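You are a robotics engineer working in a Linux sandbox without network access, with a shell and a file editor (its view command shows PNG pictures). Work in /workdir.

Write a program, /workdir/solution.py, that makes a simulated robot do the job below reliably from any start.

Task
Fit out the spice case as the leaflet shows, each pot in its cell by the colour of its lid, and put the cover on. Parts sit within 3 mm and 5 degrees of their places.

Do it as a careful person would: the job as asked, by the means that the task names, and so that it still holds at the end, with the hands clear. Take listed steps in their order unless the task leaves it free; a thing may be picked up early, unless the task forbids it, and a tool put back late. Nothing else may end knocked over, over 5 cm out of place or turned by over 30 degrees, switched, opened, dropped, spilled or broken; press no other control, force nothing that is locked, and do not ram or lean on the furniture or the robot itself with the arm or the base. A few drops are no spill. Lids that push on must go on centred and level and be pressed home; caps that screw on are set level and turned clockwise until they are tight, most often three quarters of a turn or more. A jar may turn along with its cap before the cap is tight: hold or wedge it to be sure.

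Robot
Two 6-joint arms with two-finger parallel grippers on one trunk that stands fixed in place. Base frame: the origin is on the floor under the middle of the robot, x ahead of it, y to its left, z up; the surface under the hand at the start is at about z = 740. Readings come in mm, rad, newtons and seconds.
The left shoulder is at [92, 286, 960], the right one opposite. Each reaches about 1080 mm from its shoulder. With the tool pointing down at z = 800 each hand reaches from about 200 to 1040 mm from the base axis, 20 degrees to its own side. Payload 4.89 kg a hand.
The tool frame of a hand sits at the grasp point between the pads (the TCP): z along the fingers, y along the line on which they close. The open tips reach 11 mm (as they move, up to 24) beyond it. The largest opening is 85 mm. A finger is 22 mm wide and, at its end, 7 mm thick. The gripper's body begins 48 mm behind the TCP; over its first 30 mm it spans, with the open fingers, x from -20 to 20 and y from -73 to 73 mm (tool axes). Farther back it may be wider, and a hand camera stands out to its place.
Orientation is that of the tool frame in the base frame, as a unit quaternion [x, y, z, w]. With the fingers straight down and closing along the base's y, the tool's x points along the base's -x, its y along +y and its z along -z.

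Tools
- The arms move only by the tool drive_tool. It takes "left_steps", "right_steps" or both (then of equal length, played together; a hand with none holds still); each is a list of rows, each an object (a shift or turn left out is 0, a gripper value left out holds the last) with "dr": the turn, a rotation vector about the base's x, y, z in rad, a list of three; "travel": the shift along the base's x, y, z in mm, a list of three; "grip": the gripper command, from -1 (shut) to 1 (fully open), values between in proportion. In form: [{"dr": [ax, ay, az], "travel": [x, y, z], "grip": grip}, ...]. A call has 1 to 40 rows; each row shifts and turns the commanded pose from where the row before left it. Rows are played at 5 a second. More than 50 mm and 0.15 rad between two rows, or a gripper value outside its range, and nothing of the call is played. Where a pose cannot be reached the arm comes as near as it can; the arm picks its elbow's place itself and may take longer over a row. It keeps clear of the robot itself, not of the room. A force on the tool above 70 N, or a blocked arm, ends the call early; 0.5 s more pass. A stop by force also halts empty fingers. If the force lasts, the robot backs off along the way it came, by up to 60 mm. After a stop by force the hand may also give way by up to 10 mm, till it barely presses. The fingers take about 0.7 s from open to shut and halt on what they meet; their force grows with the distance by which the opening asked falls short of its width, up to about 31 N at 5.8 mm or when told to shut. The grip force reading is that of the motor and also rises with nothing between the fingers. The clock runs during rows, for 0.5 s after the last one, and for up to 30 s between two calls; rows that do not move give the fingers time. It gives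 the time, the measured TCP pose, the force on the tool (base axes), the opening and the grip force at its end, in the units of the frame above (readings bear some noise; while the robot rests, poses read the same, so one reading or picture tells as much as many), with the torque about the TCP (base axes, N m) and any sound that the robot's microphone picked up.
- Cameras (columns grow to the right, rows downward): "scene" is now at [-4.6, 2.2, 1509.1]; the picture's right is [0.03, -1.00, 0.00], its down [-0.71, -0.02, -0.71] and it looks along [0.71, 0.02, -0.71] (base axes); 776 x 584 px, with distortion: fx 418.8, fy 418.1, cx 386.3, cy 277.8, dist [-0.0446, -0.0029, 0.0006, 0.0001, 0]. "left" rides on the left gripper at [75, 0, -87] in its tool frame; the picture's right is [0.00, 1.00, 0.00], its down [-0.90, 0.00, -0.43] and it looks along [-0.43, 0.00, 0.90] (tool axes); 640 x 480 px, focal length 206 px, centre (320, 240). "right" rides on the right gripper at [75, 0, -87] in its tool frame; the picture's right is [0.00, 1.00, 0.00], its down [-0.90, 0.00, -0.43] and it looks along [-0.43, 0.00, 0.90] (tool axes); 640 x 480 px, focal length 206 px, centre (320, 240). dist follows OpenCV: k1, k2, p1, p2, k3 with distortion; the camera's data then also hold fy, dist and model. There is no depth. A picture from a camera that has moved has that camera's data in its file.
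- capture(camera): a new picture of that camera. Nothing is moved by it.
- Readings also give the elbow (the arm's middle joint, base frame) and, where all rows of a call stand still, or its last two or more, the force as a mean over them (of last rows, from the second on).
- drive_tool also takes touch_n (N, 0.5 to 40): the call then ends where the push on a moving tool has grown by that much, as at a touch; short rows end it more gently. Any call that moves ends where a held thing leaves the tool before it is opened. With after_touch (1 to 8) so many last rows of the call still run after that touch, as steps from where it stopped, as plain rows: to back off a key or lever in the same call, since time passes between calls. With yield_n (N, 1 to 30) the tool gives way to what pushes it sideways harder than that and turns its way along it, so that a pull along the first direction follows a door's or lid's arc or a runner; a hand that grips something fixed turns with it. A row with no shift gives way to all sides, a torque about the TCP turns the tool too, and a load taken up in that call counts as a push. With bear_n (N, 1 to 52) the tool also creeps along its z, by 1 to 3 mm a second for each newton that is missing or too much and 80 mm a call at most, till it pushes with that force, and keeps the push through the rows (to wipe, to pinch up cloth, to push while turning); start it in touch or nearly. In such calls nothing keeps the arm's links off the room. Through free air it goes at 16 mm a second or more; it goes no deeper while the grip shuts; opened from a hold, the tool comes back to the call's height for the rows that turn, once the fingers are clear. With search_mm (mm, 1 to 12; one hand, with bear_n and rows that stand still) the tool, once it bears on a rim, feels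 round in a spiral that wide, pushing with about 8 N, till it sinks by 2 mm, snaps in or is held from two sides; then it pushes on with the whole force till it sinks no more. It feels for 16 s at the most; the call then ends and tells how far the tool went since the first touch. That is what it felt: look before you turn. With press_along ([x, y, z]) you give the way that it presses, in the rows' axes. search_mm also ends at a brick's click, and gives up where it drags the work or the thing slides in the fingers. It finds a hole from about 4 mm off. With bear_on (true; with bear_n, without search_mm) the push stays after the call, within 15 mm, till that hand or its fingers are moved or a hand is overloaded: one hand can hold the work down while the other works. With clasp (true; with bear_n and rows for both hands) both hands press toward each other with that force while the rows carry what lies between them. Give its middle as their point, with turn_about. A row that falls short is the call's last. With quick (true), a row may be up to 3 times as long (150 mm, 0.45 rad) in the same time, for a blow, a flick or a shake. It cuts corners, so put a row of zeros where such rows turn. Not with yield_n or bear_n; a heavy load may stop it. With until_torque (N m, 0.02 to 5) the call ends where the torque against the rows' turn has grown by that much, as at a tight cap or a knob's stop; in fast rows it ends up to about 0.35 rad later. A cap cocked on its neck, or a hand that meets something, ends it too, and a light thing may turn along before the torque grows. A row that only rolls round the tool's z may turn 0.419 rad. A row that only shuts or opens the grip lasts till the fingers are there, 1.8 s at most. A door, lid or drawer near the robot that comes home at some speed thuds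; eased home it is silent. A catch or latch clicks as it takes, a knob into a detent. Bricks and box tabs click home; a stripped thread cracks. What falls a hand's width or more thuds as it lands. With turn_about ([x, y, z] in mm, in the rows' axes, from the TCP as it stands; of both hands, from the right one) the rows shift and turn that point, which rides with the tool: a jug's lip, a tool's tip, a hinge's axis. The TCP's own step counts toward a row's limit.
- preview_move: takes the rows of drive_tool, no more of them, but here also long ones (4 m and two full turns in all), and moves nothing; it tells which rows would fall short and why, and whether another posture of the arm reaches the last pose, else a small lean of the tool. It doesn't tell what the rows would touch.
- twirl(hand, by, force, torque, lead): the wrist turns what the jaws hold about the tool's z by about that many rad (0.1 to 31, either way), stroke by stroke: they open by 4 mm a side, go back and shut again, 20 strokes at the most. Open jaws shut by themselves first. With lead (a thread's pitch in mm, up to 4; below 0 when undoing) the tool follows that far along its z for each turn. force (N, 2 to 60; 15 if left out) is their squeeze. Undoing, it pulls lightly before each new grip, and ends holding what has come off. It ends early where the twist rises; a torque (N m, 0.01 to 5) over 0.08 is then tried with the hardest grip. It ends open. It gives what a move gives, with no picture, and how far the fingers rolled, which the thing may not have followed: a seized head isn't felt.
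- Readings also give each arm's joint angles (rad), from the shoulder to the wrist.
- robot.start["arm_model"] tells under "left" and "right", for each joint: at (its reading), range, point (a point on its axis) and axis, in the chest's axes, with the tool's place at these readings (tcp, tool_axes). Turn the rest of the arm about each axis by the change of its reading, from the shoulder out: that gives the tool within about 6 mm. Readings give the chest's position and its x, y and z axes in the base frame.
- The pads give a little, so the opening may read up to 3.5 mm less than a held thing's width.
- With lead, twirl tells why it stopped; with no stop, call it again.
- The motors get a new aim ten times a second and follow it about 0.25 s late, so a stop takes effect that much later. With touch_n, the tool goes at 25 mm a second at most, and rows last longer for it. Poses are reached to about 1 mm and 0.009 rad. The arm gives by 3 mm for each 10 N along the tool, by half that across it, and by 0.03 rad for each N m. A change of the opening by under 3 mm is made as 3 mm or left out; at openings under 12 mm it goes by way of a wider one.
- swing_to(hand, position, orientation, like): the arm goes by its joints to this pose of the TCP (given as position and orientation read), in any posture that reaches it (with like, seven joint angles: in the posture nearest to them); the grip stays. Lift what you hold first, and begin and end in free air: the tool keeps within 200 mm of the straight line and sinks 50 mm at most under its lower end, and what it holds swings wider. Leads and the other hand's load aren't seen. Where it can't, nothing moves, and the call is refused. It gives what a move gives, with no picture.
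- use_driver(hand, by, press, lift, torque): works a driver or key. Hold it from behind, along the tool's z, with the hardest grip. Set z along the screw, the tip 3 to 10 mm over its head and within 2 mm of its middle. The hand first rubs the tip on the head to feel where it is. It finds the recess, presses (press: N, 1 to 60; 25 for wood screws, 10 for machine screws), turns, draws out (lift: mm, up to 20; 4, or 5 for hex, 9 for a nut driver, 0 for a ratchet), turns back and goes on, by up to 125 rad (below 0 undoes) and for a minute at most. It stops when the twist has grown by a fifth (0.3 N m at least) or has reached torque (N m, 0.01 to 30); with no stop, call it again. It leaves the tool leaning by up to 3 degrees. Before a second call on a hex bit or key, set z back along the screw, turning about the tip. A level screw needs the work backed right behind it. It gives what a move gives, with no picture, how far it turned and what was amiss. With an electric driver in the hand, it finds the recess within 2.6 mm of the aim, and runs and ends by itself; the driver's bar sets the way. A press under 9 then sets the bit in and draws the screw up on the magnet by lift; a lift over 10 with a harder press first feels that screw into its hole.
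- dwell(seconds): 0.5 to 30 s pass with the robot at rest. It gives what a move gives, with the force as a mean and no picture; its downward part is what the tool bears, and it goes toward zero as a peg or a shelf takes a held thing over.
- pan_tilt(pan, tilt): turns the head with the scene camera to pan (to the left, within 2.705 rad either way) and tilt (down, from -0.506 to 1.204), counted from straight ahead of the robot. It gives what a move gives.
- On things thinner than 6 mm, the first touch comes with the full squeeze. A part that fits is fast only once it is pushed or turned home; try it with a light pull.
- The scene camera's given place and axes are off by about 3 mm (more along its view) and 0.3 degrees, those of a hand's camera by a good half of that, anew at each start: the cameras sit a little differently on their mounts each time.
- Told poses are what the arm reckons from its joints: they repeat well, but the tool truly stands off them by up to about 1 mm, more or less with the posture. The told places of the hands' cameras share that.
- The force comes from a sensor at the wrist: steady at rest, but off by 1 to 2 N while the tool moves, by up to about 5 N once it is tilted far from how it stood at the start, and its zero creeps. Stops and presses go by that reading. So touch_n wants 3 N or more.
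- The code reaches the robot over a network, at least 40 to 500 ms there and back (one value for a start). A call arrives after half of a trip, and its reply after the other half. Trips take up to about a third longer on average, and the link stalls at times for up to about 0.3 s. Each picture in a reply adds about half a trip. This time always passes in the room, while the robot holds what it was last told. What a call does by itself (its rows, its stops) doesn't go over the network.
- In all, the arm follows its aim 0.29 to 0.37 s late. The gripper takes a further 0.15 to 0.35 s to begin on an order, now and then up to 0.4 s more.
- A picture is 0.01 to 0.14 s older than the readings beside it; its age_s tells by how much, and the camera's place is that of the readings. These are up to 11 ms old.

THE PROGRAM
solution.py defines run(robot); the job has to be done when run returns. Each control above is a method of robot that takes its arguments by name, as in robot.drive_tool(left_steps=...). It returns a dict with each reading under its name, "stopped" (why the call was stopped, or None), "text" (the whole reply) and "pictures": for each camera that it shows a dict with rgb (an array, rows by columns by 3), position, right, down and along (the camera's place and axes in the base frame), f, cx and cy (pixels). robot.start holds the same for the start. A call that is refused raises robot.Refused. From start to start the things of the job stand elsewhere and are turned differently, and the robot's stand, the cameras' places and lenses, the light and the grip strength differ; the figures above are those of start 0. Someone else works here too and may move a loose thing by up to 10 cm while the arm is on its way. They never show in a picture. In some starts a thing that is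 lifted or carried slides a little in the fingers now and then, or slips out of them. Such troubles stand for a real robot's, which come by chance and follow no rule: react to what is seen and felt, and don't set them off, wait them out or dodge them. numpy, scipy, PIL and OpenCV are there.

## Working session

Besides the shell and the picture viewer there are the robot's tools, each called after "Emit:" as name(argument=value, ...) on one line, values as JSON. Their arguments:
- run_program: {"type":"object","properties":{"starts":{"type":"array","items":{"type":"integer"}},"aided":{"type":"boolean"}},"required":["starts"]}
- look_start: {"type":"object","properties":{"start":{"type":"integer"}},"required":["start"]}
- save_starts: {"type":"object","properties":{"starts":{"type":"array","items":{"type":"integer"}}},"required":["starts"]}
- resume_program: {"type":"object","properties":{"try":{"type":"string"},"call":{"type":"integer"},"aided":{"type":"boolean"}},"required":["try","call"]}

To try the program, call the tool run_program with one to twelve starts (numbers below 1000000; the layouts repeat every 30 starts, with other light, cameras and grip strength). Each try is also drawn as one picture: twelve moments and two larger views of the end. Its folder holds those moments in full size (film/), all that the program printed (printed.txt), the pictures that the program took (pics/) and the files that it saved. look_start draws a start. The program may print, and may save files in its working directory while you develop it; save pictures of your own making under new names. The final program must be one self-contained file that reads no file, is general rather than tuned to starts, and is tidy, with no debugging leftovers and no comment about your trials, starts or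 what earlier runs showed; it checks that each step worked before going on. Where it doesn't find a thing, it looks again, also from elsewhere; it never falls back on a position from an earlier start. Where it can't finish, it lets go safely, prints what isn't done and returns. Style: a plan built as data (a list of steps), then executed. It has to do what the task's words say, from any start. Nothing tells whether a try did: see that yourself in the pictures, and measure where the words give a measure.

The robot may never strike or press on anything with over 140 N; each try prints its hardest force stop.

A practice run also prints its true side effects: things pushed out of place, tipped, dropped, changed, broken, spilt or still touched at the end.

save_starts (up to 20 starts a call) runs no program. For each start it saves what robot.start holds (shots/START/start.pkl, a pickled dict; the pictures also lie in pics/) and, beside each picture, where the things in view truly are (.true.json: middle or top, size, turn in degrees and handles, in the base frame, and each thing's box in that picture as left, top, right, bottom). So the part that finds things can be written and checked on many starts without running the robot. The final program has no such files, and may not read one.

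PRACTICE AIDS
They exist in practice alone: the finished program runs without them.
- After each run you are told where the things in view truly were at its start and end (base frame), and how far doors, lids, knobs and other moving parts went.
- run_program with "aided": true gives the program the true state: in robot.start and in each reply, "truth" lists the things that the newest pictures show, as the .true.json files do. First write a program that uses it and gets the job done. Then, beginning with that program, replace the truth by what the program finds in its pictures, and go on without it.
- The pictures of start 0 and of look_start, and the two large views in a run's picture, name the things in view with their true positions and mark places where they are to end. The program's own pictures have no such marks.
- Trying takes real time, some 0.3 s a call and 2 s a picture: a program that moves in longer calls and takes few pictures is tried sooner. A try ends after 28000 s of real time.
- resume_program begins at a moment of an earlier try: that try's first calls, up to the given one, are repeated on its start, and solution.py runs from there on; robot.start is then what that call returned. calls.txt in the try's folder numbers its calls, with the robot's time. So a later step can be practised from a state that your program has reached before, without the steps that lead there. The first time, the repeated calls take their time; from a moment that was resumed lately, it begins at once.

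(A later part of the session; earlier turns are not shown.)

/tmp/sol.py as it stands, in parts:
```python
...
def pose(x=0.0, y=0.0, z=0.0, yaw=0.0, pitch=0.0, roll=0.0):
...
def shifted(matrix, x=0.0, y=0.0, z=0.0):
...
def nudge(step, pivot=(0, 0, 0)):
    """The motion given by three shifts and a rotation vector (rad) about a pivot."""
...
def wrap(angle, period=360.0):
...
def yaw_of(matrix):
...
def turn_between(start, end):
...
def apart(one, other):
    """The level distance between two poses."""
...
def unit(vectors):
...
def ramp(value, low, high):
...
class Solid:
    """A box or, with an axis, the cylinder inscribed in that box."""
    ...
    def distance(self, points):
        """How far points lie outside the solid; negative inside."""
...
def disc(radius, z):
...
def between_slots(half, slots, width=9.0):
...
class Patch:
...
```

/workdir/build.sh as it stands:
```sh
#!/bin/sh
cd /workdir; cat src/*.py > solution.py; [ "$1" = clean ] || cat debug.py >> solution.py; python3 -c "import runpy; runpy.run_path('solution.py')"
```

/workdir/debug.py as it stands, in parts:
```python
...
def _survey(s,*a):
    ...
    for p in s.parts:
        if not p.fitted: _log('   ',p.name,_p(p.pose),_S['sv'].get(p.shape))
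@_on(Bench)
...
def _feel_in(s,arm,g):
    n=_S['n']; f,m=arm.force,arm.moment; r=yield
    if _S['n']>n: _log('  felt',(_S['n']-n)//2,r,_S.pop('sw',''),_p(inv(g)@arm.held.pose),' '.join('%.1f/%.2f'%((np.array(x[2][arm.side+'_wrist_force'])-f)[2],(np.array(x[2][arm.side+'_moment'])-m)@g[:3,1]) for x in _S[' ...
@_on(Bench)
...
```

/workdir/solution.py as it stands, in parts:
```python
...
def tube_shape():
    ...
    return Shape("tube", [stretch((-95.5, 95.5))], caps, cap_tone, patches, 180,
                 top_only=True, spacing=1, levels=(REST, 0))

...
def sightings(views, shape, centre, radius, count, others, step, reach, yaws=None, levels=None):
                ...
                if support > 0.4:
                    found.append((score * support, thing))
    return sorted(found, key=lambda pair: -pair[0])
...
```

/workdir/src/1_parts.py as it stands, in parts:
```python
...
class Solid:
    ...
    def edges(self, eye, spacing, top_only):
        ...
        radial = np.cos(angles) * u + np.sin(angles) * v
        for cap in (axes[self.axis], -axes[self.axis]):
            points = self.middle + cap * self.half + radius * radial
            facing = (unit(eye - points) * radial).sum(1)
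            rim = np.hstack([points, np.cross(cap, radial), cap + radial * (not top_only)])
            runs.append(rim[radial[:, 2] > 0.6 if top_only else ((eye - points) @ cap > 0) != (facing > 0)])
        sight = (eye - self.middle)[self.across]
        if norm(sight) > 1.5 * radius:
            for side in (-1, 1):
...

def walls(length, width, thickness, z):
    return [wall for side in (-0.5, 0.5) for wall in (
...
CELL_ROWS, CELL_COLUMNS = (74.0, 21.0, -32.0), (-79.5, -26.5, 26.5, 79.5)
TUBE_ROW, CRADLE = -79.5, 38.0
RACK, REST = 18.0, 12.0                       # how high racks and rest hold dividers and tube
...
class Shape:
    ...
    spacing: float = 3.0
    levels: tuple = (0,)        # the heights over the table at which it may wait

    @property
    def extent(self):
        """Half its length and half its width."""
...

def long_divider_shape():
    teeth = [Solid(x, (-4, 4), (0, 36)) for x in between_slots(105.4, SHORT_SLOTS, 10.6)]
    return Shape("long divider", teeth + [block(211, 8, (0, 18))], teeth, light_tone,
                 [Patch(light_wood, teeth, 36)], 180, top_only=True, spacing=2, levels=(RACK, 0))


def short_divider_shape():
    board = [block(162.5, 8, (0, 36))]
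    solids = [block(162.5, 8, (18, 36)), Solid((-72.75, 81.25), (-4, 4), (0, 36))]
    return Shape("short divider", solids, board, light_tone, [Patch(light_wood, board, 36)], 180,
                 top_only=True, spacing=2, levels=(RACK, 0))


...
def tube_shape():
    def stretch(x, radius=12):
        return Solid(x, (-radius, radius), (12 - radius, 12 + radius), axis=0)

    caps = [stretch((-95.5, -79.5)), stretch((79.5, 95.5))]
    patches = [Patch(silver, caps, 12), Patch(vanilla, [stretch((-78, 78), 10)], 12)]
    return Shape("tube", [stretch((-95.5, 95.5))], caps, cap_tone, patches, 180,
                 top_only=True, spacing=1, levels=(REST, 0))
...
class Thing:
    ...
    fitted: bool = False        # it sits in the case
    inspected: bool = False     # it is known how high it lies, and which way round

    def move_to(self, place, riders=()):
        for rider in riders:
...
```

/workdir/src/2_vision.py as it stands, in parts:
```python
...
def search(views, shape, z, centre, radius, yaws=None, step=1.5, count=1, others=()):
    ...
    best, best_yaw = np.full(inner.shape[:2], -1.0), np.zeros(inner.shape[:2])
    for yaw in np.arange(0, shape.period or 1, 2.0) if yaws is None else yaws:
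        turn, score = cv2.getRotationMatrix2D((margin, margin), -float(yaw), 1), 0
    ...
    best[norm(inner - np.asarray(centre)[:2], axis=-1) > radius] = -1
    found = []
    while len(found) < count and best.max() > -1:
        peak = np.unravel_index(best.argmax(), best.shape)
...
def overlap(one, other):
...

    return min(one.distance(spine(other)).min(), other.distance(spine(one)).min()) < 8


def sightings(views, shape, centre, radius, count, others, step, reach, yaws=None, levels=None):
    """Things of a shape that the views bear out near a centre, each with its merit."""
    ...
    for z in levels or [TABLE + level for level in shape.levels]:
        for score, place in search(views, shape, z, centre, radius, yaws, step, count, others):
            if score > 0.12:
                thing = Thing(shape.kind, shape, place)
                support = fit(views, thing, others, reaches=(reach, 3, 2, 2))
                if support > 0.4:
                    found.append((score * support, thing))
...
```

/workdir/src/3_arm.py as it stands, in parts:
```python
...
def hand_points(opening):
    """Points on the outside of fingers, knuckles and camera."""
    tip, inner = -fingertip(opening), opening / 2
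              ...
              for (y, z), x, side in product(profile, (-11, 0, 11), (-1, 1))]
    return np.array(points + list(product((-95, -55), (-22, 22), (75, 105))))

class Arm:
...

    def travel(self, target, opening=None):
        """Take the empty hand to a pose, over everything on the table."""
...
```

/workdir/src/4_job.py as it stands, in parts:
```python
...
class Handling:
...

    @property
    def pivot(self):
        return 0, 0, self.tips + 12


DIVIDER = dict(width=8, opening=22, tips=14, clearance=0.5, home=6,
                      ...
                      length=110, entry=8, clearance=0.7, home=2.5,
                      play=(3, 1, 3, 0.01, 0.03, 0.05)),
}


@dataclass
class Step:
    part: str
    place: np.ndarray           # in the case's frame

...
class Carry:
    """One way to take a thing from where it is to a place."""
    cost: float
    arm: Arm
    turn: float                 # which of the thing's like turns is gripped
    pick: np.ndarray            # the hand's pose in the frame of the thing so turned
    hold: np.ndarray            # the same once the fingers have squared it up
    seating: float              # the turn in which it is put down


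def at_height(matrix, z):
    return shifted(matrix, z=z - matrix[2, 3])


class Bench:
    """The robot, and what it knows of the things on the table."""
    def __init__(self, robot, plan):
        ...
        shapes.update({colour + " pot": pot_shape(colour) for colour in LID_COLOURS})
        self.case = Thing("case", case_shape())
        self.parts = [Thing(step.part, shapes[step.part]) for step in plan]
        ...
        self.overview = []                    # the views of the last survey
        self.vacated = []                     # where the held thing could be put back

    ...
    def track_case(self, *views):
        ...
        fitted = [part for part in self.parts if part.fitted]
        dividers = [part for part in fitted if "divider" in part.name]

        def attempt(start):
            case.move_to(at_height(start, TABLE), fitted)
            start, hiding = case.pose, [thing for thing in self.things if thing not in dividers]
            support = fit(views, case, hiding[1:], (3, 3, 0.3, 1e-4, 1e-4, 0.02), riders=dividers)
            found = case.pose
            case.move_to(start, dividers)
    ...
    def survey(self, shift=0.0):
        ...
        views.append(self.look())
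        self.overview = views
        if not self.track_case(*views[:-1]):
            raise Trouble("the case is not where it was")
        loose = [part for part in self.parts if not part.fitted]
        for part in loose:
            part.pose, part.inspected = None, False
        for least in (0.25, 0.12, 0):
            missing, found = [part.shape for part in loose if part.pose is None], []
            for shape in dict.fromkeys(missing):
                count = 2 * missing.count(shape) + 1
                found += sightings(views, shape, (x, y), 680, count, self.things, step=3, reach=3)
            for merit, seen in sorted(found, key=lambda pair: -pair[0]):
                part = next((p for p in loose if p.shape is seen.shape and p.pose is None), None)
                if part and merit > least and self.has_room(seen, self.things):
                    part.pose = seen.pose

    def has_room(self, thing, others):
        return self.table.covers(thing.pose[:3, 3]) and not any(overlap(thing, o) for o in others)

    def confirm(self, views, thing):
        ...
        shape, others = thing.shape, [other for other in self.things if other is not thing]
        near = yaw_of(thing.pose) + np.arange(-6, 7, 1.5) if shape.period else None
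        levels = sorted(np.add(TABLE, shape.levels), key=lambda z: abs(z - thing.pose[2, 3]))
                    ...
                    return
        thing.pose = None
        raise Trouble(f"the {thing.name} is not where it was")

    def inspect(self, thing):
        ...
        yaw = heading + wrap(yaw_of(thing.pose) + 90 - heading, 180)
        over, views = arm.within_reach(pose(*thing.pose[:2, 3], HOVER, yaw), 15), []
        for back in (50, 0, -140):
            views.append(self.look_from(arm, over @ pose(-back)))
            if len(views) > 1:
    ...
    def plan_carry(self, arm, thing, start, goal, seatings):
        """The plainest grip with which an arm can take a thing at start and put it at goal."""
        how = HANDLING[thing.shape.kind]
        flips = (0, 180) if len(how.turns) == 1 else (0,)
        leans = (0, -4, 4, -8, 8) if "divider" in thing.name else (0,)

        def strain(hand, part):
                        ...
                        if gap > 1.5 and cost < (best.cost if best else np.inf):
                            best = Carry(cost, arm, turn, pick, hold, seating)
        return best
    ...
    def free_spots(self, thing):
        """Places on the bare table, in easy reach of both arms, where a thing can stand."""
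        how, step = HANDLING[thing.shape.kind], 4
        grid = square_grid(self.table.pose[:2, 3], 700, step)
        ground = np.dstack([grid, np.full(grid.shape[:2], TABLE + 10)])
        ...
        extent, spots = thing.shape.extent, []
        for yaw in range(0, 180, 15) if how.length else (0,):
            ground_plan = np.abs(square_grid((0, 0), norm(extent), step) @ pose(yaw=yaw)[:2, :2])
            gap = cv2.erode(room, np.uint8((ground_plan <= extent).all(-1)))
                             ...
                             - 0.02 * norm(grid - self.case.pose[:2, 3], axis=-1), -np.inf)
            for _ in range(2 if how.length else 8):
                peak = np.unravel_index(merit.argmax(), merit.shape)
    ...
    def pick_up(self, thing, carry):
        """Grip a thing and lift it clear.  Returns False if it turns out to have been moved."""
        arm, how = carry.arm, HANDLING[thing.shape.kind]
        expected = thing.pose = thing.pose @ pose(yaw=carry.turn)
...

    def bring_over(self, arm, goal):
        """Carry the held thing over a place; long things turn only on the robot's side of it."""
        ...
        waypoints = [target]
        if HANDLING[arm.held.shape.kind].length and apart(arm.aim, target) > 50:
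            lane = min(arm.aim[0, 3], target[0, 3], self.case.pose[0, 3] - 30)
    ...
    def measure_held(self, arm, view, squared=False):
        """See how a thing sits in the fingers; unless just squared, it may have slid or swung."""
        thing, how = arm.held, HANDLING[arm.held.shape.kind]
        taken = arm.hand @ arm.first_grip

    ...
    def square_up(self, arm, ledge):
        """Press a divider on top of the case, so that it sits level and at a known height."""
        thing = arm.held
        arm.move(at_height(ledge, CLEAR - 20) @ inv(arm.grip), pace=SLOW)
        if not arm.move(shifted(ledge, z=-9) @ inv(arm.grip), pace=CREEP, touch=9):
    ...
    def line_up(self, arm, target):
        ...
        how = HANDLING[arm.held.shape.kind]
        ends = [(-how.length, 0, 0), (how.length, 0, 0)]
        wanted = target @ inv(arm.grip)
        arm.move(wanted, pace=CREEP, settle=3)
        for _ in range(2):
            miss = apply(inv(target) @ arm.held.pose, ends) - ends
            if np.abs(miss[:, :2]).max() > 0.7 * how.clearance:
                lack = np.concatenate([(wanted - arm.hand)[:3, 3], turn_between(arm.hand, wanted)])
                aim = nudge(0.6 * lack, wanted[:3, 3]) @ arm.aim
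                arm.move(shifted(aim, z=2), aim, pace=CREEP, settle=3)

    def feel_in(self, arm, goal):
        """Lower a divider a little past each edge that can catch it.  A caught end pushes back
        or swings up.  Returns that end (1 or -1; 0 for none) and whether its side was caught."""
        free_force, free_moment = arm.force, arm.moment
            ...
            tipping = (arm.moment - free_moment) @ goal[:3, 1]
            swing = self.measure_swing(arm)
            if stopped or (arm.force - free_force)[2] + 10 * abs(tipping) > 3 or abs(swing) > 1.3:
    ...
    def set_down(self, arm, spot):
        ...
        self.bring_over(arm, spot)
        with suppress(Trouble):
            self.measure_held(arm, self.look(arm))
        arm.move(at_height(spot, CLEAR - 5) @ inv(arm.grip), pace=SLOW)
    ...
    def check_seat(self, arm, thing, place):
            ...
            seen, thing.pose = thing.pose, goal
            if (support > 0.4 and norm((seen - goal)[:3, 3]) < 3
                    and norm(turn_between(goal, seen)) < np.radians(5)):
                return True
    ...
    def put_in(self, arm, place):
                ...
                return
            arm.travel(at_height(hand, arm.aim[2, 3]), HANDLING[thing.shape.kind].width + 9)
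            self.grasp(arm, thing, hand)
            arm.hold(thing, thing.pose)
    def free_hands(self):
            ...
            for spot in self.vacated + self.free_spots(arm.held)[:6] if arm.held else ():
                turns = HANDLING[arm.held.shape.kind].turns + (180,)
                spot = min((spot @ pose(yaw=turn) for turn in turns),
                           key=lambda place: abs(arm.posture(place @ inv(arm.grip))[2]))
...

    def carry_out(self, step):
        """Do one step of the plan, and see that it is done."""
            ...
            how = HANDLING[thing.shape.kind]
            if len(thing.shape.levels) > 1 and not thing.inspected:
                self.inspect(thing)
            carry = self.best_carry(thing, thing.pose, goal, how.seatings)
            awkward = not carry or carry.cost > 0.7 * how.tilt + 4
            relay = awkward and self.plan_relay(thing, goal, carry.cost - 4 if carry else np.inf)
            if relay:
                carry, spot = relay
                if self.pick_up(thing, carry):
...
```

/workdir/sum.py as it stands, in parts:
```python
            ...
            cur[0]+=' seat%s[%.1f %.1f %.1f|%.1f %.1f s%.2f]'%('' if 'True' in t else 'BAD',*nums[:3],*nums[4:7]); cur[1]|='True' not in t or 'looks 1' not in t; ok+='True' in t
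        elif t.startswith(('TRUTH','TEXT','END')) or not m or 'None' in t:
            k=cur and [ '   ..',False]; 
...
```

View /tmp/m.png

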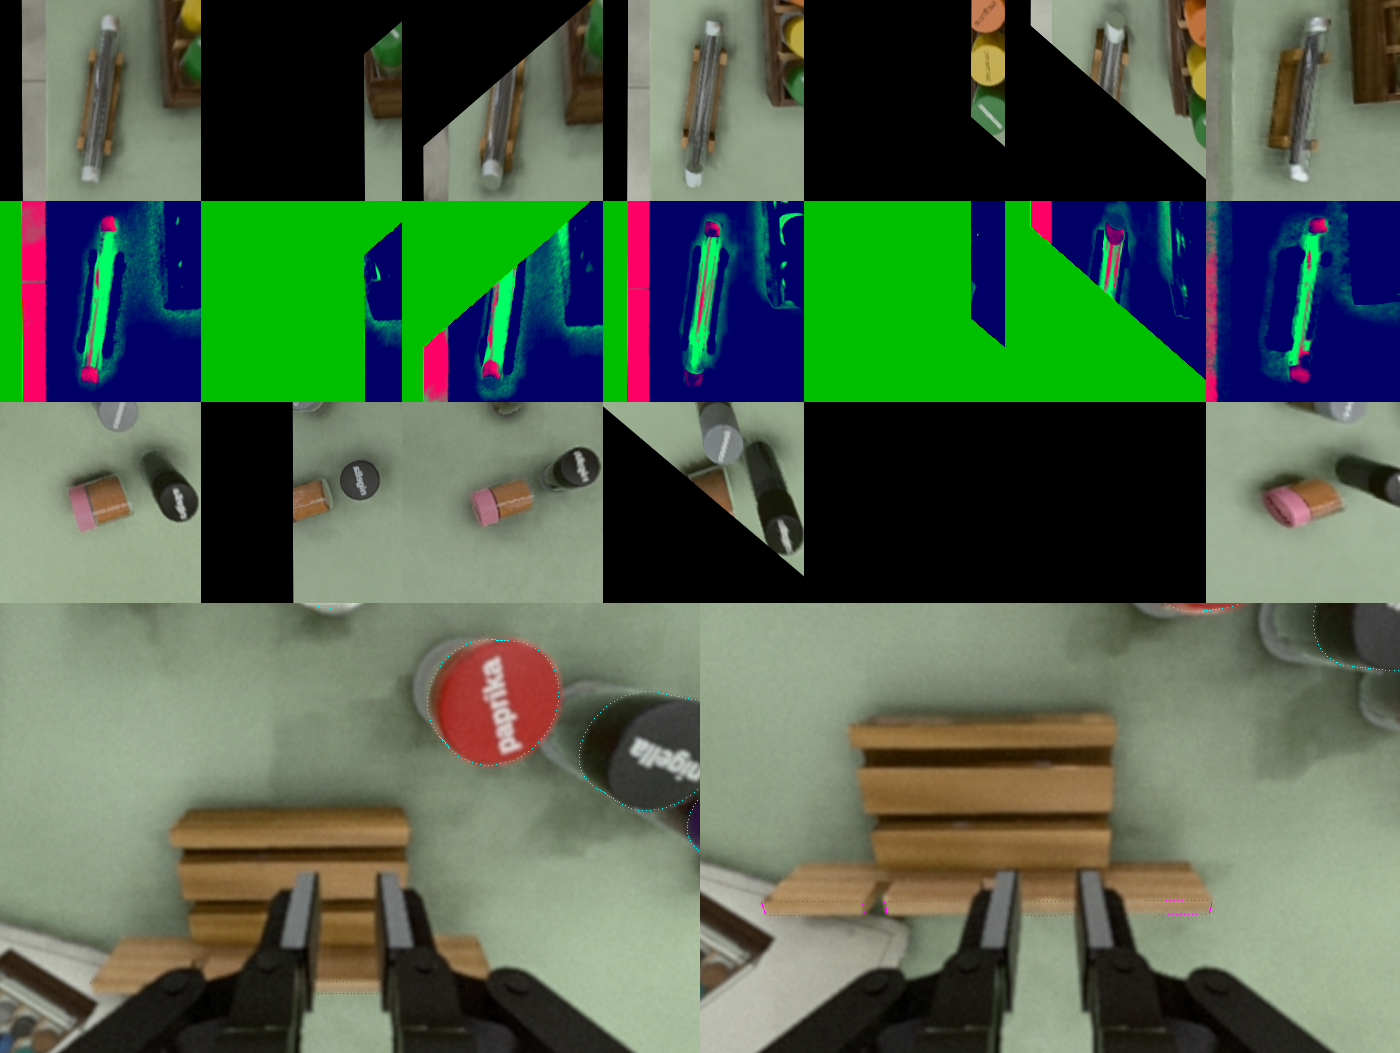

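```bash
cd /workdir && python3 - <<'E'
from ed import *
sub(P,[("""            facing = (unit(eye - points) * radial).sum(1)
            rim = np.hstack([points, np.cross(cap, radial), cap + radial * (not top_only)])
            runs.append(rim[radial[:, 2] > 0.6 if top_only else ((eye - points) @ cap > 0) != (facing > 0)])
        sight = (eye - self.middle)[self.across]
""","""            keep = ((eye - points) @ cap > 0) != (((eye - points) * radial).sum(1) > 0)
            if top_only:
                facing = radial[:, self.across] @ unit(sight)
                keep = keep & (np.abs(facing) > 0.6) if cap @ self.middle > 0 else facing > 0.6
            runs.append(np.hstack([points, np.cross(cap, radial), cap + radial * (not top_only)])[keep])
"""),
("        for cap in (axes[self.axis], -axes[self.axis]):","        sight = (eye - self.middle)[self.across]\n        for cap in (axes[self.axis], -axes[self.axis]):"),
("""at which it may wait
""","""at which it may wait
    fallen: "Shape" = None      # the same part lying on its side
    standing: np.ndarray = None     # of such a shape, the frame of the upright part
"""),
("def long_divider_shape():",'''def flat_divider_shape(half, upper, lower):
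    """A divider on its face, its top edge toward y, made of these stretches of either half."""
    solids = [Solid(x, (0, 18), (0, 8)) for x in upper] + [Solid(x, (-18, 0), (0, 8)) for x in lower]
    return Shape("flat divider", solids, solids, light_tone, [Patch(light_wood, solids, 8)], 360,
                 levels=(0, 12, 28, LINER, 66), standing=pose(0, -18, 4, roll=-90))


def long_divider_shape():'''.replace("half, upper","upper")),
("""[Patch(light_wood, teeth, 36)], 180, top_only=True, spacing=2, levels=(RACK, 0))""",
"""[Patch(light_wood, teeth, 36)], 180, top_only=True, spacing=2, levels=(RACK, 0),
                 fallen=flat_divider_shape([(-105.4, 105.4)], between_slots(105.4, SHORT_SLOTS, 10.6)))"""),
("""                 top_only=True, spacing=2, levels=(RACK, 0))


def pot_shape(colour):
    lid = [disc(20.8, (46, 65.6))]
    top = Patch(lambda rgb: ramp(lid_mismatch(rgb, colour), 3.5, 1.5), lid, 65)
    return Shape("pot", lid + [disc(20.4, (0, 46))], lid,
                 lambda rgb: -0.08 * lid_mismatch(rgb, colour, 0.2), [top], 0, spacing=1.5)
""","""                 top_only=True, spacing=2, levels=(RACK, 0),
                 fallen=flat_divider_shape([(-81.25, 81.25)], between_slots(77, (-26.5, 26.5), 10.6)))


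def pot_shape(colour):
    def likeness(rgb):
        return ramp(lid_mismatch(rgb, colour), 3.5, 1.5)

    def tone(rgb):
        return -0.08 * lid_mismatch(rgb, colour, 0.2)

    lid, whole = [roller((14, 33), 21)], [roller((-33, 33), 21)]
    patches = [Patch(likeness, lid, 28), Patch(lambda rgb: 1 - bare_table(rgb), whole, 21)]
    lying = Shape("lying pot", whole, lid, tone, patches, 360, spacing=1.5,
                  levels=(0, 22, LINER, 74), standing=pose(-33, 0, 21, pitch=90))
    lid = [disc(20.8, (46, 65.6))]
    return Shape("pot", lid + [disc(20.4, (0, 46))], lid, tone, [Patch(likeness, lid, 65)], 0,
                 spacing=1.5, fallen=lying)
"""),
("""    def stretch(x, radius=12):
        return Solid(x, (-radius, radius), (12 - radius, 12 + radius), axis=0)

    caps = [stretch((-95.5, -79.5)), stretch((79.5, 95.5))]""","""    caps = [roller((-95.5, -79.5), 12), roller((79.5, 95.5), 12)]"""),
("[stretch((-78, 78), 10)]","[roller((-78, 78), 10)]"),("[stretch((-95.5, 95.5))]","[roller((-95.5, 95.5), 12)]"),
("def walls(length",'''def roller(x, radius):
    return Solid(x, (-radius, radius), (0, 2 * radius), axis=0)


def walls(length'''),
("""    def move_to(self""","""    @property
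    def has_fallen(self):
        return self.shape.standing is not None

    def move_to(self""")])
sub(V,[("np.arange(0, shape.period or 1, 2.0) if","np.arange(0, shape.period or 1, max(2, 250 // half)) if"),
("""                support = fit(views, thing, others, reaches=(reach, 3, 2, 2))
                if support > 0.4:""","""                support = fit(views, thing, others, resting_play(thing, views), (reach, 3, 2, 2))
                if support > 0.3:"""),
("yaws, step, count, others):\n            if score","yaws, step, count, taken):\n            if score"),
("    found = []\n    for z in levels or","    found, taken = [], others if shape.standing is None else ()\n    for z in levels or"),
("""def sightings(""",'''def resting_play(thing, views):
    """What has fallen onto other things may lie at any height and slope; one view cannot tell."""
    if thing.has_fallen and thing.pose[2, 3] > TABLE + 3 and len(views) > 1:
        return 30, 30, 8, 1e-4 if thing.shape.kind == "lying pot" else 0.2, 0.2, 0.2
    return ON_TABLE


def sightings('''),
("""    return min(one.distance(spine(other)).min(), other.distance(spine(one)).min()) < 8""","""    gap = min(one.distance(spine(other)).min(), other.distance(spine(one)).min())
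    return gap < (-1 if one.has_fallen or other.has_fallen else 8)""")])
sub(A,[('''fingers, knuckles and camera."""''','''fingers, knuckles, body and camera."""'''),
("""    return np.array(points + list(product((-95, -55), (-22, 22), (75, 105))))""","""    points += product((-20, 20), (-70, -35, 0, 35, 70), (48, 63, 78))
    points += product((-42, 42), (-30, 0, 30), (80, 100, 120))
    return np.array(points + list(product((-95, -55), (-22, 0, 22), (75, 105))))""")])

sub(J,[("""                      play=(3, 1, 3, 0.01, 0.03, 0.05)),
}""","""                      play=(3, 1, 3, 0.01, 0.03, 0.05)),
}

# Grips on what has fallen over: width, height of the fingertips, shift along it, turn of the hand.
FALLEN_GRIPS = {
    "lying pot": ((66, 8, 0, 90), (42, 8, 0, 0), (42, 8, 19, 0), (42, 8, -19, 0)),
    "flat divider": ((36, 1.5, 8, 0), (36, 1.5, 62, 0), (36, 1.5, -62, 0), (36, 1.5, -35, 0)),
}"""),
("""    cost: float
    arm: Arm
    turn: float                 # which of the thing's like turns is gripped
    pick: np.ndarray            # the hand's pose in the frame of the thing so turned
    hold: np.ndarray            # the same once the fingers have squared it up
    seating: float              # the turn in which it is put down
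""","""    arm: Arm
    width: float
    opening: float
    pick: np.ndarray            # the hand's pose in the thing's frame
    hold: np.ndarray            # the same once the fingers have squared it up
    turn: float = 0.0           # which of its like turns that frame is given
    seating: float = 0.0        # the turn in which it is put down
    cost: float = 0.0
"""),
("Carry(cost, arm, turn, pick, hold, seating)","Carry(arm, how.width, how.opening, pick, hold, turn, seating, cost)"),
("""        self.case = Thing("case", case_shape())""","""        self.shapes, self.case = shapes, Thing("case", case_shape())"""),
("        self.vacated = []   ","        self.surveys = 0\n        self.vacated = []   "),
("        self.overview = views\n","        self.overview, self.surveys = views, self.surveys + 1\n"),
("""        dividers = [part for part in fitted if "divider" in part.name]
""","""        dividers = [part for part in fitted if "divider" in part.name]
        for part in self.things:
            if part.name == "cover" and part.covers(before[:3, 3]):
                if part.pose[2, 3] < CLEAR - 25:          # its frame hides the case
                    return True
                dividers = []
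"""),
("        how, step = HANDLING[thing.shape.kind], 4\n","        step = 4\n"),
("if how.length else (0,):\n            ground_plan","if thing.shape.period else (0,):\n            ground_plan"),
("range(2 if how.length else 8)","range(2 if thing.shape.period else 8)"),
("if HANDLING[arm.held.shape.kind].length and apart","if arm.held.shape.extent[0] > 50 and apart"),
("""        with suppress(Trouble):
            self.measure_held(arm, self.look(arm))""","""        if not thing.has_fallen:
            with suppress(Trouble):
                self.measure_held(arm, self.look(arm))"""),
("swing = self.measure_swing(arm)","""swing = self.measure_swing(arm) if arm.held.name == "long divider" else 0"""),
("""            if (support > 0.4 and norm((seen - goal)[:3, 3]) < 3
                    and norm(turn_between(goal, seen)) < np.radians(5)):""","""            if (support > 0.4 and apart(seen, goal) < 3 and norm(turn_between(goal, seen)) < 0.08
                    and abs(seen - goal)[2, 3] < min(HANDLING[thing.shape.kind].home, 6)):"""),
("""                turns = HANDLING[arm.held.shape.kind].turns + (180,)
""","""                turns = range(0, 360, 180 if arm.held.shape.period else 15)
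"""),
("""            how = HANDLING[thing.shape.kind]
            if len(thing.shape.levels) > 1 and not thing.inspected:
                self.inspect(thing)
""","""            if len(thing.shape.levels) > 1 and not thing.inspected:
                self.inspect(thing)
            if thing.has_fallen:
                self.stand_up(thing)
                continue
            how = HANDLING[thing.shape.kind]
"""),
("""        over, views = arm.within_reach(pose(*thing.pose[:2, 3], HOVER, yaw), 15), []
        for back in (50, 0, -140):
            views.append(self.look_from(arm, over @ pose(-back)))""","""        over, views = pose(*thing.pose[:2, 3], hover_over(thing), yaw), []
        tilt = pose(pitch=0 if arm.reaches(over) else -15)
        for back in (50, 0, -140):
            views.append(self.look_from(arm, over @ pose(-back) @ tilt))"""),
("class Bench:",'''def hover_over(thing):
    return max(HOVER, thing.pose[2, 3] + 95)


class Bench:''')])
between(J,"        for part in loose:\n            part.pose, part.inspected","    def has_room",'''        for part in loose:
            part.shape, part.pose, part.inspected = self.shapes[part.name], None, False
        for least, fallen_too in (0.25, False), (0.2, False), (0.1, True):
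            missing, found = [part.shape for part in loose if part.pose is None], []
            missing += [shape.fallen for shape in missing if shape.fallen and fallen_too]
            for shape in dict.fromkeys(missing):
                count = 2 * missing.count(shape) + 1
                found += sightings(views, shape, (x, y), 680, count, self.things, step=3, reach=3)
            for merit, seen in sorted(found, key=lambda pair: -pair[0]):
                part = next((part for part in loose if part.pose is None
                             and seen.shape in (part.shape, part.shape.fallen)), None)
                if part and merit > least and self.has_room(seen, self.things):
                    part.shape, part.pose = seen.shape, seen.pose

''')
between(J,"        near = yaw_of(thing.pose)","        thing.pose = None\n        raise Trouble(f\"the {thing.name} is not where",'''        if thing.has_fallen and thing.pose[2, 3] > TABLE + 3:
            if fit(views, thing, others, resting_play(thing, views), (8, 5, 3, 2, 2)) > 0.35:
                return
        near = yaw_of(thing.pose) + np.arange(-6, 7, 1.5) if shape.period else None
        if thing.has_fallen:
            near = np.concatenate([near, near + 180])
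        levels = sorted(np.add(TABLE, shape.levels), key=lambda z: abs(z - thing.pose[2, 3]))
        for radius, count, step, yaws in ((12 * len(views), len(views), 1, near), (140, 4, 2, None)):
            for merit, seen in sightings(views, shape, thing.pose[:2, 3], radius, count, others,
                                         step, 8, yaws, levels[:len(views)]):
                if merit > 0.16 and self.has_room(seen, others):
                    turn = yaw_of(seen.pose) - yaw_of(thing.pose)
                    thing.pose = seen.pose @ pose(yaw=wrap(turn, shape.period or 1e-6) - turn)
                    return
''')
between(J,"        arm, how = carry.arm, HANDLING","    def bring_over",'''        arm = carry.arm
        expected = thing.pose = thing.pose @ pose(yaw=carry.turn)
        over = at_height(expected @ carry.pick, hover_over(thing))
        self.confirm([self.look_from(arm, over, carry.opening)], thing)
        hand = thing.pose @ carry.pick
        if (apart(expected, thing.pose) > 8 or norm(turn_between(expected, thing.pose)) > 0.15
                or not arm.reaches(hand, 2)):
            thing.inspected = False
            return False
        arm.move(at_height(hand, max(hand[2, 3] + 32, over[2, 3] - 25)), pace=SLOW)
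        arm.grasp(hand, carry.width)
        self.vacated = [thing.pose] if thing.pose[2, 3] < TABLE + RACK - 3 else []
        off = (inv(thing.pose) @ arm.hand - carry.pick)[:3, 3] * (1 - np.abs(carry.hold[:3, 1]))
        arm.hold(thing, arm.hand @ inv(shifted(carry.hold, *off)))
        return True

''')
sub(A,[("    def travel(self",'''    def grasp(self, hand, width):
        """Ease the open fingers to a pose, and shut them on something of a width."""
        opening = self.opening
        if self.move(hand, pace=5, touch=5):
            raise Trouble("the fingers met something on their way")
        self.set_opening(0)
        if abs(self.opening - width) > 3.6:
            self.set_opening(max(opening, self.opening + 8))
            raise Trouble("the fingers did not get hold of it")

    def travel(self''')])
sub(J,[("""            arm.travel(at_height(hand, arm.aim[2, 3]), HANDLING[thing.shape.kind].width + 9)
            self.grasp(arm, thing, hand)""","""            arm.travel(at_height(hand, arm.aim[2, 3]), how.width + 9)
            arm.grasp(hand, how.width)"""),
("""        thing = arm.held
        insert = self.slot_in if HANDLING[thing.shape.kind].catches else""","""        thing, how = arm.held, HANDLING[arm.held.shape.kind]
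        insert = self.slot_in if how.catches else"""),
("    def carry_out(self",'''    # ------------------------------------------------------------ what has fallen over

    def plan_righting(self, thing, place):
        """A grip from which a thing that lies at a place can be turned upright, if there is one."""
        ways = []
        for arm in self.arms:
            if thing.shape.kind == "lying pot":
                width, picks = 42, [pose(19, 0, 21, pitch=45) @ pose(z=9)]
                later = [place @ pose(19, 0, 52, pitch=-45) @ pose(z=9)]
            else:
                turn = pose(z=1.5 + fingertip(36), yaw=180 if arm.side == "left" else 0)
                width, picks, later = 36, [turn @ pose(x) for x in (-62, 62)], []
            for pick in picks:
                hands = [place @ pick] + later
                gap = min(self.room(hand, width + 14, thing) for hand in hands)
                if gap > 4 and all(arm.reaches(shifted(hand, z=rise)) and hand[0, 3] < 900
                                   for hand in hands for rise in (0, 100)):
                    ways.append(Carry(arm, width, width + 14, pick, pick, cost=-min(gap, 20)
                                      + (arm.posture(hands[0])[2] / 50) ** 2))
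        return min(ways, key=lambda way: way.cost, default=None)

    def hand_over(self, giver):
        """Pass a divider that is held by its edges to the other hand, which takes it by its faces."""
        taker, thing = next(arm for arm in self.arms if arm is not giver), giver.held
        how, side = HANDLING[thing.name], np.sign(giver.shoulder[1])
        giver.move(at_height(giver.aim, TABLE + 200), pace=SLOW)
        giver.move(pose(620, 0, TABLE + 200, roll=-45 * side), settle=2)
        upright = thing.pose @ thing.shape.standing @ pose(yaw=90 + 90 * side)
        hand = upright @ pose(z=how.tips + fingertip(how.width))
        taker.travel(hand @ pose(z=60), how.opening + 6)
        try:
            taker.grasp(hand, how.width)
        except Trouble:
            taker.move(hand @ pose(z=60), taker.home)
            raise
        giver.held, thing.shape, self.vacated = None, self.shapes[thing.name], []
        taker.hold(thing, upright)
        giver.set_opening(56)
        giver.move(giver.aim @ pose(z=60), pace=SLOW)
        giver.park()

    def stand_up(self, thing):
        """Put a fallen thing back on its foot, or first lay it where there is room to do so."""
        place, thing.inspected = thing.pose, False
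        carry = place[2, 3] < TABLE + 3 and self.plan_righting(thing, place)
        if carry and (thing.relaid or self.surveys % 2 == 0):
            if not self.pick_up(thing, carry):
                return
            if thing.shape.kind == "lying pot":
                upright, thing.shape = thing.pose @ thing.shape.standing, self.shapes[thing.name]
                carry.arm.hold(thing, upright)
                self.set_down(carry.arm, at_height(place @ pose(19), TABLE))
            else:
                self.hand_over(carry.arm)
                self.free_hands()
            return
        spots = [spot @ pose(yaw=turn) for spot in self.free_spots(thing) for turn in (0, 180)]
        spots, ways = [spot for spot in spots if self.plan_righting(thing, spot)], []
        for (width, tips, x, turn), flip, arm in product(FALLEN_GRIPS[thing.shape.kind], (0, 180), self.arms):
            pick = pose(x, 0, tips + fingertip(width), turn + flip)
            within = [end for end in [place] + spots if arm.reaches(end @ pick, 10)]
            if len(within) > 1 and within[0] is place and self.room(place @ pick, width + 12, thing) > 0.5:
                ways.append((Carry(arm, width, width + 12, pick, pick), within[1]))
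        if not ways:
            raise Trouble(f"the {thing.name} has fallen where the fingers cannot get at it")
        carry, spot = ways[self.surveys % len(ways)]
        if self.pick_up(thing, carry):
            self.set_down(carry.arm, spot)
            thing.relaid = True

    # ------------------------------------------------------------ the steps

    def carry_out(self''')])
sub(P,[("and which way round\n","and which way round\n    relaid: bool = False        # having fallen, it was laid on the open table\n"),("TUBE_ROW, CRADLE = -79.5, 38.0","TUBE_ROW, CRADLE = -79.5, 39.0")])
between(J,"        ends = [(-how.length, 0, 0)","    def feel_in",'''        wanted = target @ inv(arm.grip)
        arm.move(wanted, pace=CREEP, settle=3)
        for tolerance in how.clearance * np.array([0.5, 0.5, 0.6, 0.7, 0.8, 1.0]):
            miss = inv(target) @ arm.held.pose
            askew = abs(miss[1, 0]) * how.length > 2 * tolerance
            if np.abs(miss[:2, 3]).max() < tolerance and not askew:
                break
            x, y = 0.5 * (target - arm.held.pose)[:2, 3]
            aim = nudge(np.array([x, y, 0, 0, 0, -0.5 * miss[1, 0] * askew]), wanted[:3, 3]) @ arm.aim
            arm.move(shifted(aim, z=2), aim, pace=CREEP, settle=3)

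''')
sub('debug.py',[("for x in _S['log'][n+1::2]))","for x in _S['log'][n+1:] if x[0]!='capture'))"),("(_S['n']-n)//2,r,","sum(x[0]!='capture' for x in _S['log'][n+1:]),r,"),
("if not p.fitted: _log('   ',p.name,_p(p.pose),","if not p.fitted: _log('   ','FALLEN'*p.has_fallen,p.name,_p(p.pose),")])
sub('sum.py',[("('TRUTH','TEXT','END')","('TRUTH','TEXT','END','FALLEN')")])
E
./build.sh; cat > t14.py <<'E'
import util,sys,numpy as np,time,cv2
from util import _p
S=util.lib(); inv=np.linalg.inv
def sv(rn,last,shapes):
    R=util.Run(rn); b,_,_=R.bench(S,last); V=[R.bench(S,c)[2] for c in [c for c in R.pic if c<=last][-7:]]; util.put_state(S,b,R.L[last+1][3])
    for i,f in shapes:
        sh=b.parts[i].shape; sh=sh.fallen if f else sh; t=time.time(); O=[x for x in b.things if x is not b.parts[i]]
        F=S.sightings(V,sh,b.table.pose[:2,3],680,3,O,3,3)
        print(rn,last,b.parts[i].name,sh.kind,'%.0fs'%(time.time()-t),[(round(float(m),2),_p(x.pose)) for m,x in F if b.has_room(x,O)][:2])
sv('12:3',627,[(13,0),(13,1),(-2,0)]); sv('12:8',719,[(-2,0)]); sv('12:8',35,[(0,1),(3,1),(14,1),(15,1),(16,1),(17,1)])
R=util.Run('12:8')
for c in (764,795,826):
    b,arm,v=R.bench(S,c); p=b.case.pose; b.measure_held(arm,v); 
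    print(S.fit([v],b.case,[t for t in b.things if t is not b.case],(3, 3, 0.3, 1e-4, 1e-4, 0.02)),_p(inv(p)@b.case.pose))
E
python3 t14.py
```

```text
12:3 627 pink pot pot 0s []
12:3 627 pink pot lying pot 8s [(0.53, '(689.28 297.49 739.52 | 161.40 0.0 -0.0)'), (0.37, '(689.45 297.92 738.39 | 161.74 -0.1 0.0)')]
12:3 627 tube tube 6s [(0.16, '(535.68 -145.59 739.28 | 89.27 -0.0 0.0)'), (0.1, '(537.55 -145.75 751.65 | 89.26 0.0 -0.0)')]
12:8 719 tube tube 7s [(0.18, '(640.25 -74.57 751.30 | 98.34 0.0 0.0)')]
12:8 35 long divider flat divider 15s [(0.13, '(892.05 115.71 783.26 | 110.44 0.1 -7.5)'), (0.12, '(619.01 -415.24 787.35 | -108.39 -0.1 -5.3)')]
12:8 35 short divider flat divider 10s [(0.17, '(627.43 -389.81 787.10 | -108.37 -0.2 -5.6)'), (0.12, '(901.80 90.61 782.49 | 110.17 0.4 -10.8)')]
12:8 35 brown pot lying pot 7s [(0.15, '(695.81 69.63 764.91 | 96.79 13.2 0.8)'), (0.13, '(686.21 103.25 788.41 | -86.45 7.5 0.2)')]
12:8 35 black pot lying pot 7s [(0.17, '(774.67 229.55 767.69 | 11.69 8.5 0.1)')]
12:8 35 grey pot lying pot 7s [(0.06, '(1066.23 -240.72 819.80 | -20.37 -10.4 0.9)')]
12:8 35 white pot lying pot 7s [(0.18, '(790.89 97.15 773.04 | -171.59 -4.8 0.3)'), (0.17, '(763.37 81.16 769.89 | 57.60 -14.5 -0.3)')]
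0.8892066 (0.18 0.32 -0.29 | 0.03 -0.0 0.0)
0.8234285 (0.77 -0.03 -0.28 | -0.10 -0.0 0.0)
0.8327093 (0.68 -0.16 -0.26 | 0.01 -0.0 0.0)
```

```bash
cd /workdir && python3 - <<'E'
from ed import *
sub(P,[("""    fallen: "Shape" = None ""","""    weight: float = 1.0         # makes up for being hard to see, or easy to imagine
    fallen: "Shape" = None """),
("levels=(0, 12, 28, LINER, 66), standing","levels=(0, 12, 28, LINER, 66), weight=0.55, standing"),
("levels=(0, 22, LINER, 74), standing","levels=(0, 22, LINER, 74), weight=0.55, standing"),
("levels=(REST, 0))","levels=(REST, 0), weight=1.5)")])
sub(V,[("found.append((score * support, thing))","found.append((shape.weight * score * support, thing))")])
E
cat > test.py <<'E'

_plan=build_plan
def build_plan():
    p=_plan(); return [p[i] for i in (0,6,16,18,19)]
_todrop=['long divider','red pot','grey pot','tube']
_put=Bench.put_in
def _put_in(s,arm,place):
    t=arm.held
    if t.name in _todrop:
        _todrop.remove(t.name)
        spot=s.free_spots(t)[0]
        spot=min((spot@pose(yaw=a) for a in (0,180)),key=lambda p:abs(arm.posture(p@inv(arm.grip))[2]))
        s.bring_over(arm,spot)
        if t.name!='tube': arm.move(arm.aim@pose(roll=25 if 'div' in t.name else 35),settle=2)
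        arm.held=None; t.pose=None; arm.set_opening(70); _log('TEXT test drop at',_p(spot)); s.robot.dwell(seconds=1)
        raise Trouble('test drop')
    return _put(s,arm,place)
Bench.put_in=_put_in
E
./build.sh && cat test.py >> solution.py
```

```text
(no output)
```

Emit:
run_program(starts=[2,4], aided=true)

```text
start 2: the program ran to its end; ended at 684 s after 275 calls; force stops 0; side effects: none; picture: runs/013_start2/film.png
truly, at the start (base frame, mm): spice case middle [634.0, -86.0, 766.0], turned 159.0 degrees; long divider middle [699.0, 190.0, 776.0], turned -72.0 degrees; long divider middle [729.0, 200.0, 776.0], turned -72.0 degrees; long divider middle [759.0, 210.0, 776.0], turned -72.0 degrees; short divider middle [433.0, -311.0, 776.0], turned -112.0 degrees; short divider middle [463.0, -324.0, 776.0], turned -112.0 degrees; short divider middle [493.0, -336.0, 776.0], turned -112.0 degrees; paprika pot middle [605.0, 211.0, 773.0], turned -177.0 degrees; saffron pot middle [731.0, 457.0, 773.0], turned 40.0 degrees; turmeric pot middle [445.0, 234.0, 773.0], turned -122.0 degrees; cardamom pot middle [609.0, 426.0, 773.0], turned -73.0 degrees; fennel pot middle [419.0, 337.0, 773.0], turned 21.0 degrees; juniper pot middle [510.0, 113.0, 773.0], turned -104.0 degrees; sumac pot middle [520.0, 285.0, 773.0], turned -90.0 degrees; mace pot middle [515.0, 349.0, 773.0], turned -107.0 degrees; clove pot middle [429.0, 141.0, 773.0], turned -119.0 degrees
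truly, at the end (base frame, mm): spice case middle [635.0, -86.0, 766.0], turned 159.0 degrees; long divider middle [617.0, -130.0, 766.0], turned -21.0 degrees; long divider middle [752.0, 59.0, 744.0], turned -15.0 degrees; long divider middle [759.0, 210.0, 776.0], turned -72.0 degrees; short divider middle [433.0, -311.0, 776.0], turned -112.0 degrees; short divider middle [463.0, -324.0, 776.0], turned -112.0 degrees; short divider middle [493.0, -336.0, 776.0], turned -112.0 degrees; paprika pot middle [592.0, -295.0, 761.0], turned -174.0 degrees; saffron pot middle [731.0, 457.0, 773.0], turned 40.0 degrees; turmeric pot middle [445.0, 234.0, 773.0], turned -122.0 degrees; cardamom pot middle [609.0, 426.0, 773.0], turned -73.0 degrees; fennel pot middle [419.0, 337.0, 773.0], turned 21.0 degrees; juniper pot middle [510.0, 113.0, 773.0], turned -104.0 degrees; sumac pot middle [520.0, 285.0, 773.0], turned -90.0 degrees; mace pot middle [515.0, 349.0, 773.0], turned -107.0 degrees; clove pot middle [429.0, 141.0, 773.0], turned -119.0 degrees

start 4: the program ran to its end; ended at 462 s after 199 calls; force stops 0; side effects: none; picture: runs/013_start4/film.png
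truly, at the start (base frame, mm): spice case middle [807.0, -152.0, 766.0], turned 99.0 degrees; long divider middle [832.0, 103.0, 776.0], turned -82.0 degrees; long divider middle [863.0, 108.0, 776.0], turned -82.0 degrees; long divider middle [895.0, 113.0, 776.0], turned -82.0 degrees; short divider middle [589.0, -485.0, 776.0], turned -100.0 degrees; short divider middle [620.0, -491.0, 776.0], turned -100.0 degrees; short divider middle [652.0, -496.0, 776.0], turned -100.0 degrees; paprika pot middle [761.0, 88.0, 773.0], turned -127.0 degrees; saffron pot middle [773.0, 294.0, 773.0], turned -77.0 degrees; turmeric pot middle [592.0, 114.0, 773.0], turned -88.0 degrees; cardamom pot middle [584.0, 325.0, 773.0], turned 14.0 degrees; fennel pot middle [573.0, 216.0, 773.0], turned -84.0 degrees; juniper pot middle [652.0, 26.0, 773.0], turned -8.0 degrees; sumac pot middle [661.0, 216.0, 773.0], turned -82.0 degrees; mace pot middle [669.0, 299.0, 773.0], turned 130.0 degrees; clove pot middle [556.0, -4.0, 773.0], turned 84.0 degrees
truly, at the end (base frame, mm): spice case middle [808.0, -153.0, 766.0], turned 99.0 degrees; long divider middle [761.0, -160.0, 766.0], turned -81.0 degrees; long divider middle [585.0, -57.0, 744.0], turned -107.0 degrees; long divider middle [894.0, 113.0, 776.0], turned -81.0 degrees; short divider middle [589.0, -485.0, 776.0], turned -100.0 degrees; short divider middle [620.0, -491.0, 776.0], turned -100.0 degrees; short divider middle [652.0, -496.0, 776.0], turned -100.0 degrees; paprika pot middle [711.0, -21.0, 776.0], turned -153.0 degrees; saffron pot middle [773.0, 294.0, 773.0], turned -77.0 degrees; turmeric pot middle [592.0, 114.0, 773.0], turned -88.0 degrees; cardamom pot middle [584.0, 325.0, 773.0],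 turned 14.0 degrees; fennel pot middle [573.0, 216.0, 773.0], turned -84.0 degrees; juniper pot middle [652.0, 26.0, 773.0], turned -8.0 degrees; sumac pot middle [661.0, 216.0, 773.0], turned -82.0 degrees; mace pot middle [669.0, 299.0, 773.0], turned 130.0 degrees; clove pot middle [556.0, -4.0, 773.0], turned 84.0 degrees
```

```bash
cd /workdir; python3 sum.py 13 -f | cut -c1-260 | head -90
```

```text
== 013_start2
c35 long divider  L
  c48 TEXT test drop at (774.78 42.69 740.00 | -30.00 0.0 0.0)  
   ..
  c Trouble with the long divider: test drop.  
   ..
  c52 TRUTH long divider [752.  59. 744.] -15.0 tilt 90  
   ..
c65 long divider  L gap-0.1 seat[-0.6 -0.2 0.2|0.0 0.0 s0.99]
c95 red pot  R
  c105 TEXT ['heard: thud']  
   ..
  c105 TEXT test drop at (586.78 -249.31 740.00 | 0.00 0.0 0.0)  
   ..
  c Trouble with the red pot: test drop.  
   ..
  c109 TRUTH paprika pot [ 592. -295.  761.] -174.0 tilt 90  
   ..
  c122 FALLEN red pot (591.35 -293.94 740.00 | -81.85 0.0 0.0) [0.19, 0.12, 0.1, 0.09, 0.05]  
   ..
c122 red pot  R MOVED R MOVED R
  c Trouble with the red pot: the fingers met something on their way.  
   ..
  c159 FALLEN red pot (591.82 -294.44 739.97 | -82.24 0.0 0.0) [0.19, 0.17, 0.13, 0.11, 0.09, 0.05]  
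   ..
c159 red pot  R(tilt 45,0)
  c Trouble with the red pot: the fingers met something on their way.  
   ..
  c184 FALLEN red pot (591.64 -294.23 739.84 | -83.02 0.0 0.0) [0.17, 0.13, 0.11, 0.09, 0.07, 0.05]  
   ..
c184 red pot  R
  c Trouble with the red pot: the fingers met something on their way.  
   ..
  c209 FALLEN red pot (592.36 -294.18 740.02 | -83.60 0.0 0.0) [0.2, 0.12, 0.11, 0.09, 0.06, 0.04]  
   ..
c209 red pot  R(tilt 45,0)
  c Trouble with the red pot: the fingers met something on their way.  
   ..
  c234 FALLEN red pot (592.37 -294.58 739.92 | -82.87 0.0 0.0) [0.2, 0.18, 0.11, 0.1]  
   ..
c234 red pot  R MOVED R
  c Trouble with the red pot: the fingers met something on their way.  
   ..
  c265 FALLEN red pot (590.67 -293.93 740.10 | -81.16 0.0 0.0) [0.16, 0.11, 0.11, 0.08]  
   ..
c265 red pot  R(tilt 45,0)
  c Trouble with the red pot: the fingers met something on their way.  
   ..
  c Not done: red pot, grey pot, tube, cover  
   ..
  c275 END real 567 cpu 135 seated 1 [c275 p105 t684] END
   ..
== 013_start4
c35 long divider  L(tilt -5,0)
  c48 TEXT ['heard: thud']  
   ..
  c48 TEXT test drop at (588.32 -51.74 740.00 | -105.00 0.0 0.0)  
   ..
  c Trouble with the long divider: test drop.  
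   ..
  c52 TRUTH long divider [585. -57. 744.] -107.0 tilt 90  
   ..
c65 long divider  L(tilt -5,0) gap0.4 seat[-0.8 0.2 0.6|0.2 -0.0 s0.92]
c97 red pot  R
  c107 TEXT test drop at (708.32 0.26 740.00 | 0.00 0.0 0.0)  
   ..
  c Trouble with the red pot: test drop.  
   ..
  c111 TRUTH paprika pot [711. -21. 776.] -153.0 tilt 49  
   ..
  c124 red pot None [0.16]  
   ..
c124 red pot 
  c Trouble with the red pot: no red pot is in sight.  
   ..
  c139 red pot None []  
   ..
c139 red pot 
  c Trouble with the red pot: no red pot is in sight.  
   ..
  c154 red pot None [0.15]  
   ..
c154 red pot 
  c Trouble with the red pot: no red pot is in sight.  
   ..
  c169 red pot None [0.14]  
   ..
c169 red pot 
  c Trouble with the red pot: no red pot is in sight.  
   ..
```

```bash
cd /workdir && grep -E "^\[c(12[3-9]|1[3-6][0-9]) " runs/013_start2/printed.txt | grep -E "confirm|pick " | cut -c1-170; cat > t15.py <<'E'
import util,sys,numpy as np,time,cv2
from util import _p
S=util.lib(); inv=np.linalg.inv
rows=[]
R=util.Run('13:2')
for c,e in enumerate(R.L):
    if 122<c<200 and e[2].get('stopped'): print(c,e[2]['right_position'],e[2]['right_wrist_force'],e[2]['stopped'][:30])
C=[]
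for c in [c for c in R.pic if 159<c<170][:3]:
    b,arm,v=R.bench(S,c); util.put_state(S,b,R.L[c+1][3]); C.append(util.draw(S,v,b.things,k=2)[300:750,406:873])
rows.append(np.hstack(C))
R=util.Run('13:4'); V=[R.bench(S,c)[2] for c in [c for c in R.pic if c<=124][-7:]]
g=S.square_grid((711,-21),120,1.2)
rows.append(np.hstack([np.clip(v.level(g,776)[0]*[140,155,130],0,255) for v in V]))
util.save('/tmp/m.png',np.vstack([r[:,:1400] for r in rows]).astype('uint8'))
E
python3 t15.py
```

```text
[c126 p45 t307]   confirm red pot (593.06 -295.28 739.84 | -82.58 0.0 0.0) moved (1.57 1.51 -0.16 | -0.73 -0.0 -0.0) [0.35, 0.32, 0.08]
[c126 p45 t307]   pick right cost 0.0 (0.00 0.00 30.15 | 180.00 0.0 0.0) 0.0 0.0
[c128 p46 t312]   confirm red pot (587.75 -292.67 739.88 | -73.06 0.0 0.0) moved (-3.27 -4.93 0.05 | 9.52 0.0 0.0) [0.17]
[c132 p48 t320]   confirm red pot (590.80 -296.31 739.87 | -77.79 0.0 0.0) moved (4.37 1.86 -0.01 | -4.73 -0.0 -0.0) [0.21, 0.19, 0.04]
[c132 p48 t320]   pick right cost 0.0 (0.00 0.00 30.15 | 180.00 0.0 0.0) 0.0 0.0
[c134 p49 t325]   confirm red pot (597.55 -340.37 739.83 | 96.65 0.0 0.0) moved (44.48 -2.72 -0.04 | 174.44 0.0 0.0) [0.27, 0.16, 0.09, 0.05]
[c138 p51 t332]   confirm red pot (598.05 -340.88 739.95 | 95.46 0.0 -0.0) moved (-0.57 -0.44 0.12 | -1.19 -0.0 -0.0) [0.26, 0.25, 0.15, 0.09]
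[c138 p51 t332]   pick right cost 0.0 (-19.00 0.00 30.15 | 0.00 0.0 0.0) 0.0 0.0
[c140 p52 t338]   confirm red pot (597.26 -339.80 739.90 | 95.74 0.0 -0.0) moved (1.15 0.68 -0.05 | 0.28 -0.0 0.0) [0.26]
[c163 p61 t395]   confirm red pot (592.99 -295.29 739.83 | -82.90 0.0 0.0) moved (1.00 1.05 -0.14 | -0.66 -0.0 -0.0) [0.36, 0.33, 0.08]
[c163 p61 t395]   pick right cost -3.3 (25.36 0.00 27.36 | 0.00 45.0 0.0) 0.0 0.0
[c165 p62 t400]   confirm red pot (592.36 -296.04 740.08 | -85.24 -0.0 0.0) moved (0.66 -0.72 0.25 | -2.34 -0.0 0.0) [0.33]
142 [598.7, -360.4, 807.4] [0.0, 1.3, 0.5] stopped in row 9 (right hand):
167 [593.3, -321.9, 798.3] [-1.6, -0.7, 3.2] stopped in row 11 (right hand)
192 [593.4, -314.8, 806.7] [0.4, 1.2, 0.0] stopped in row 9 (right hand):
```

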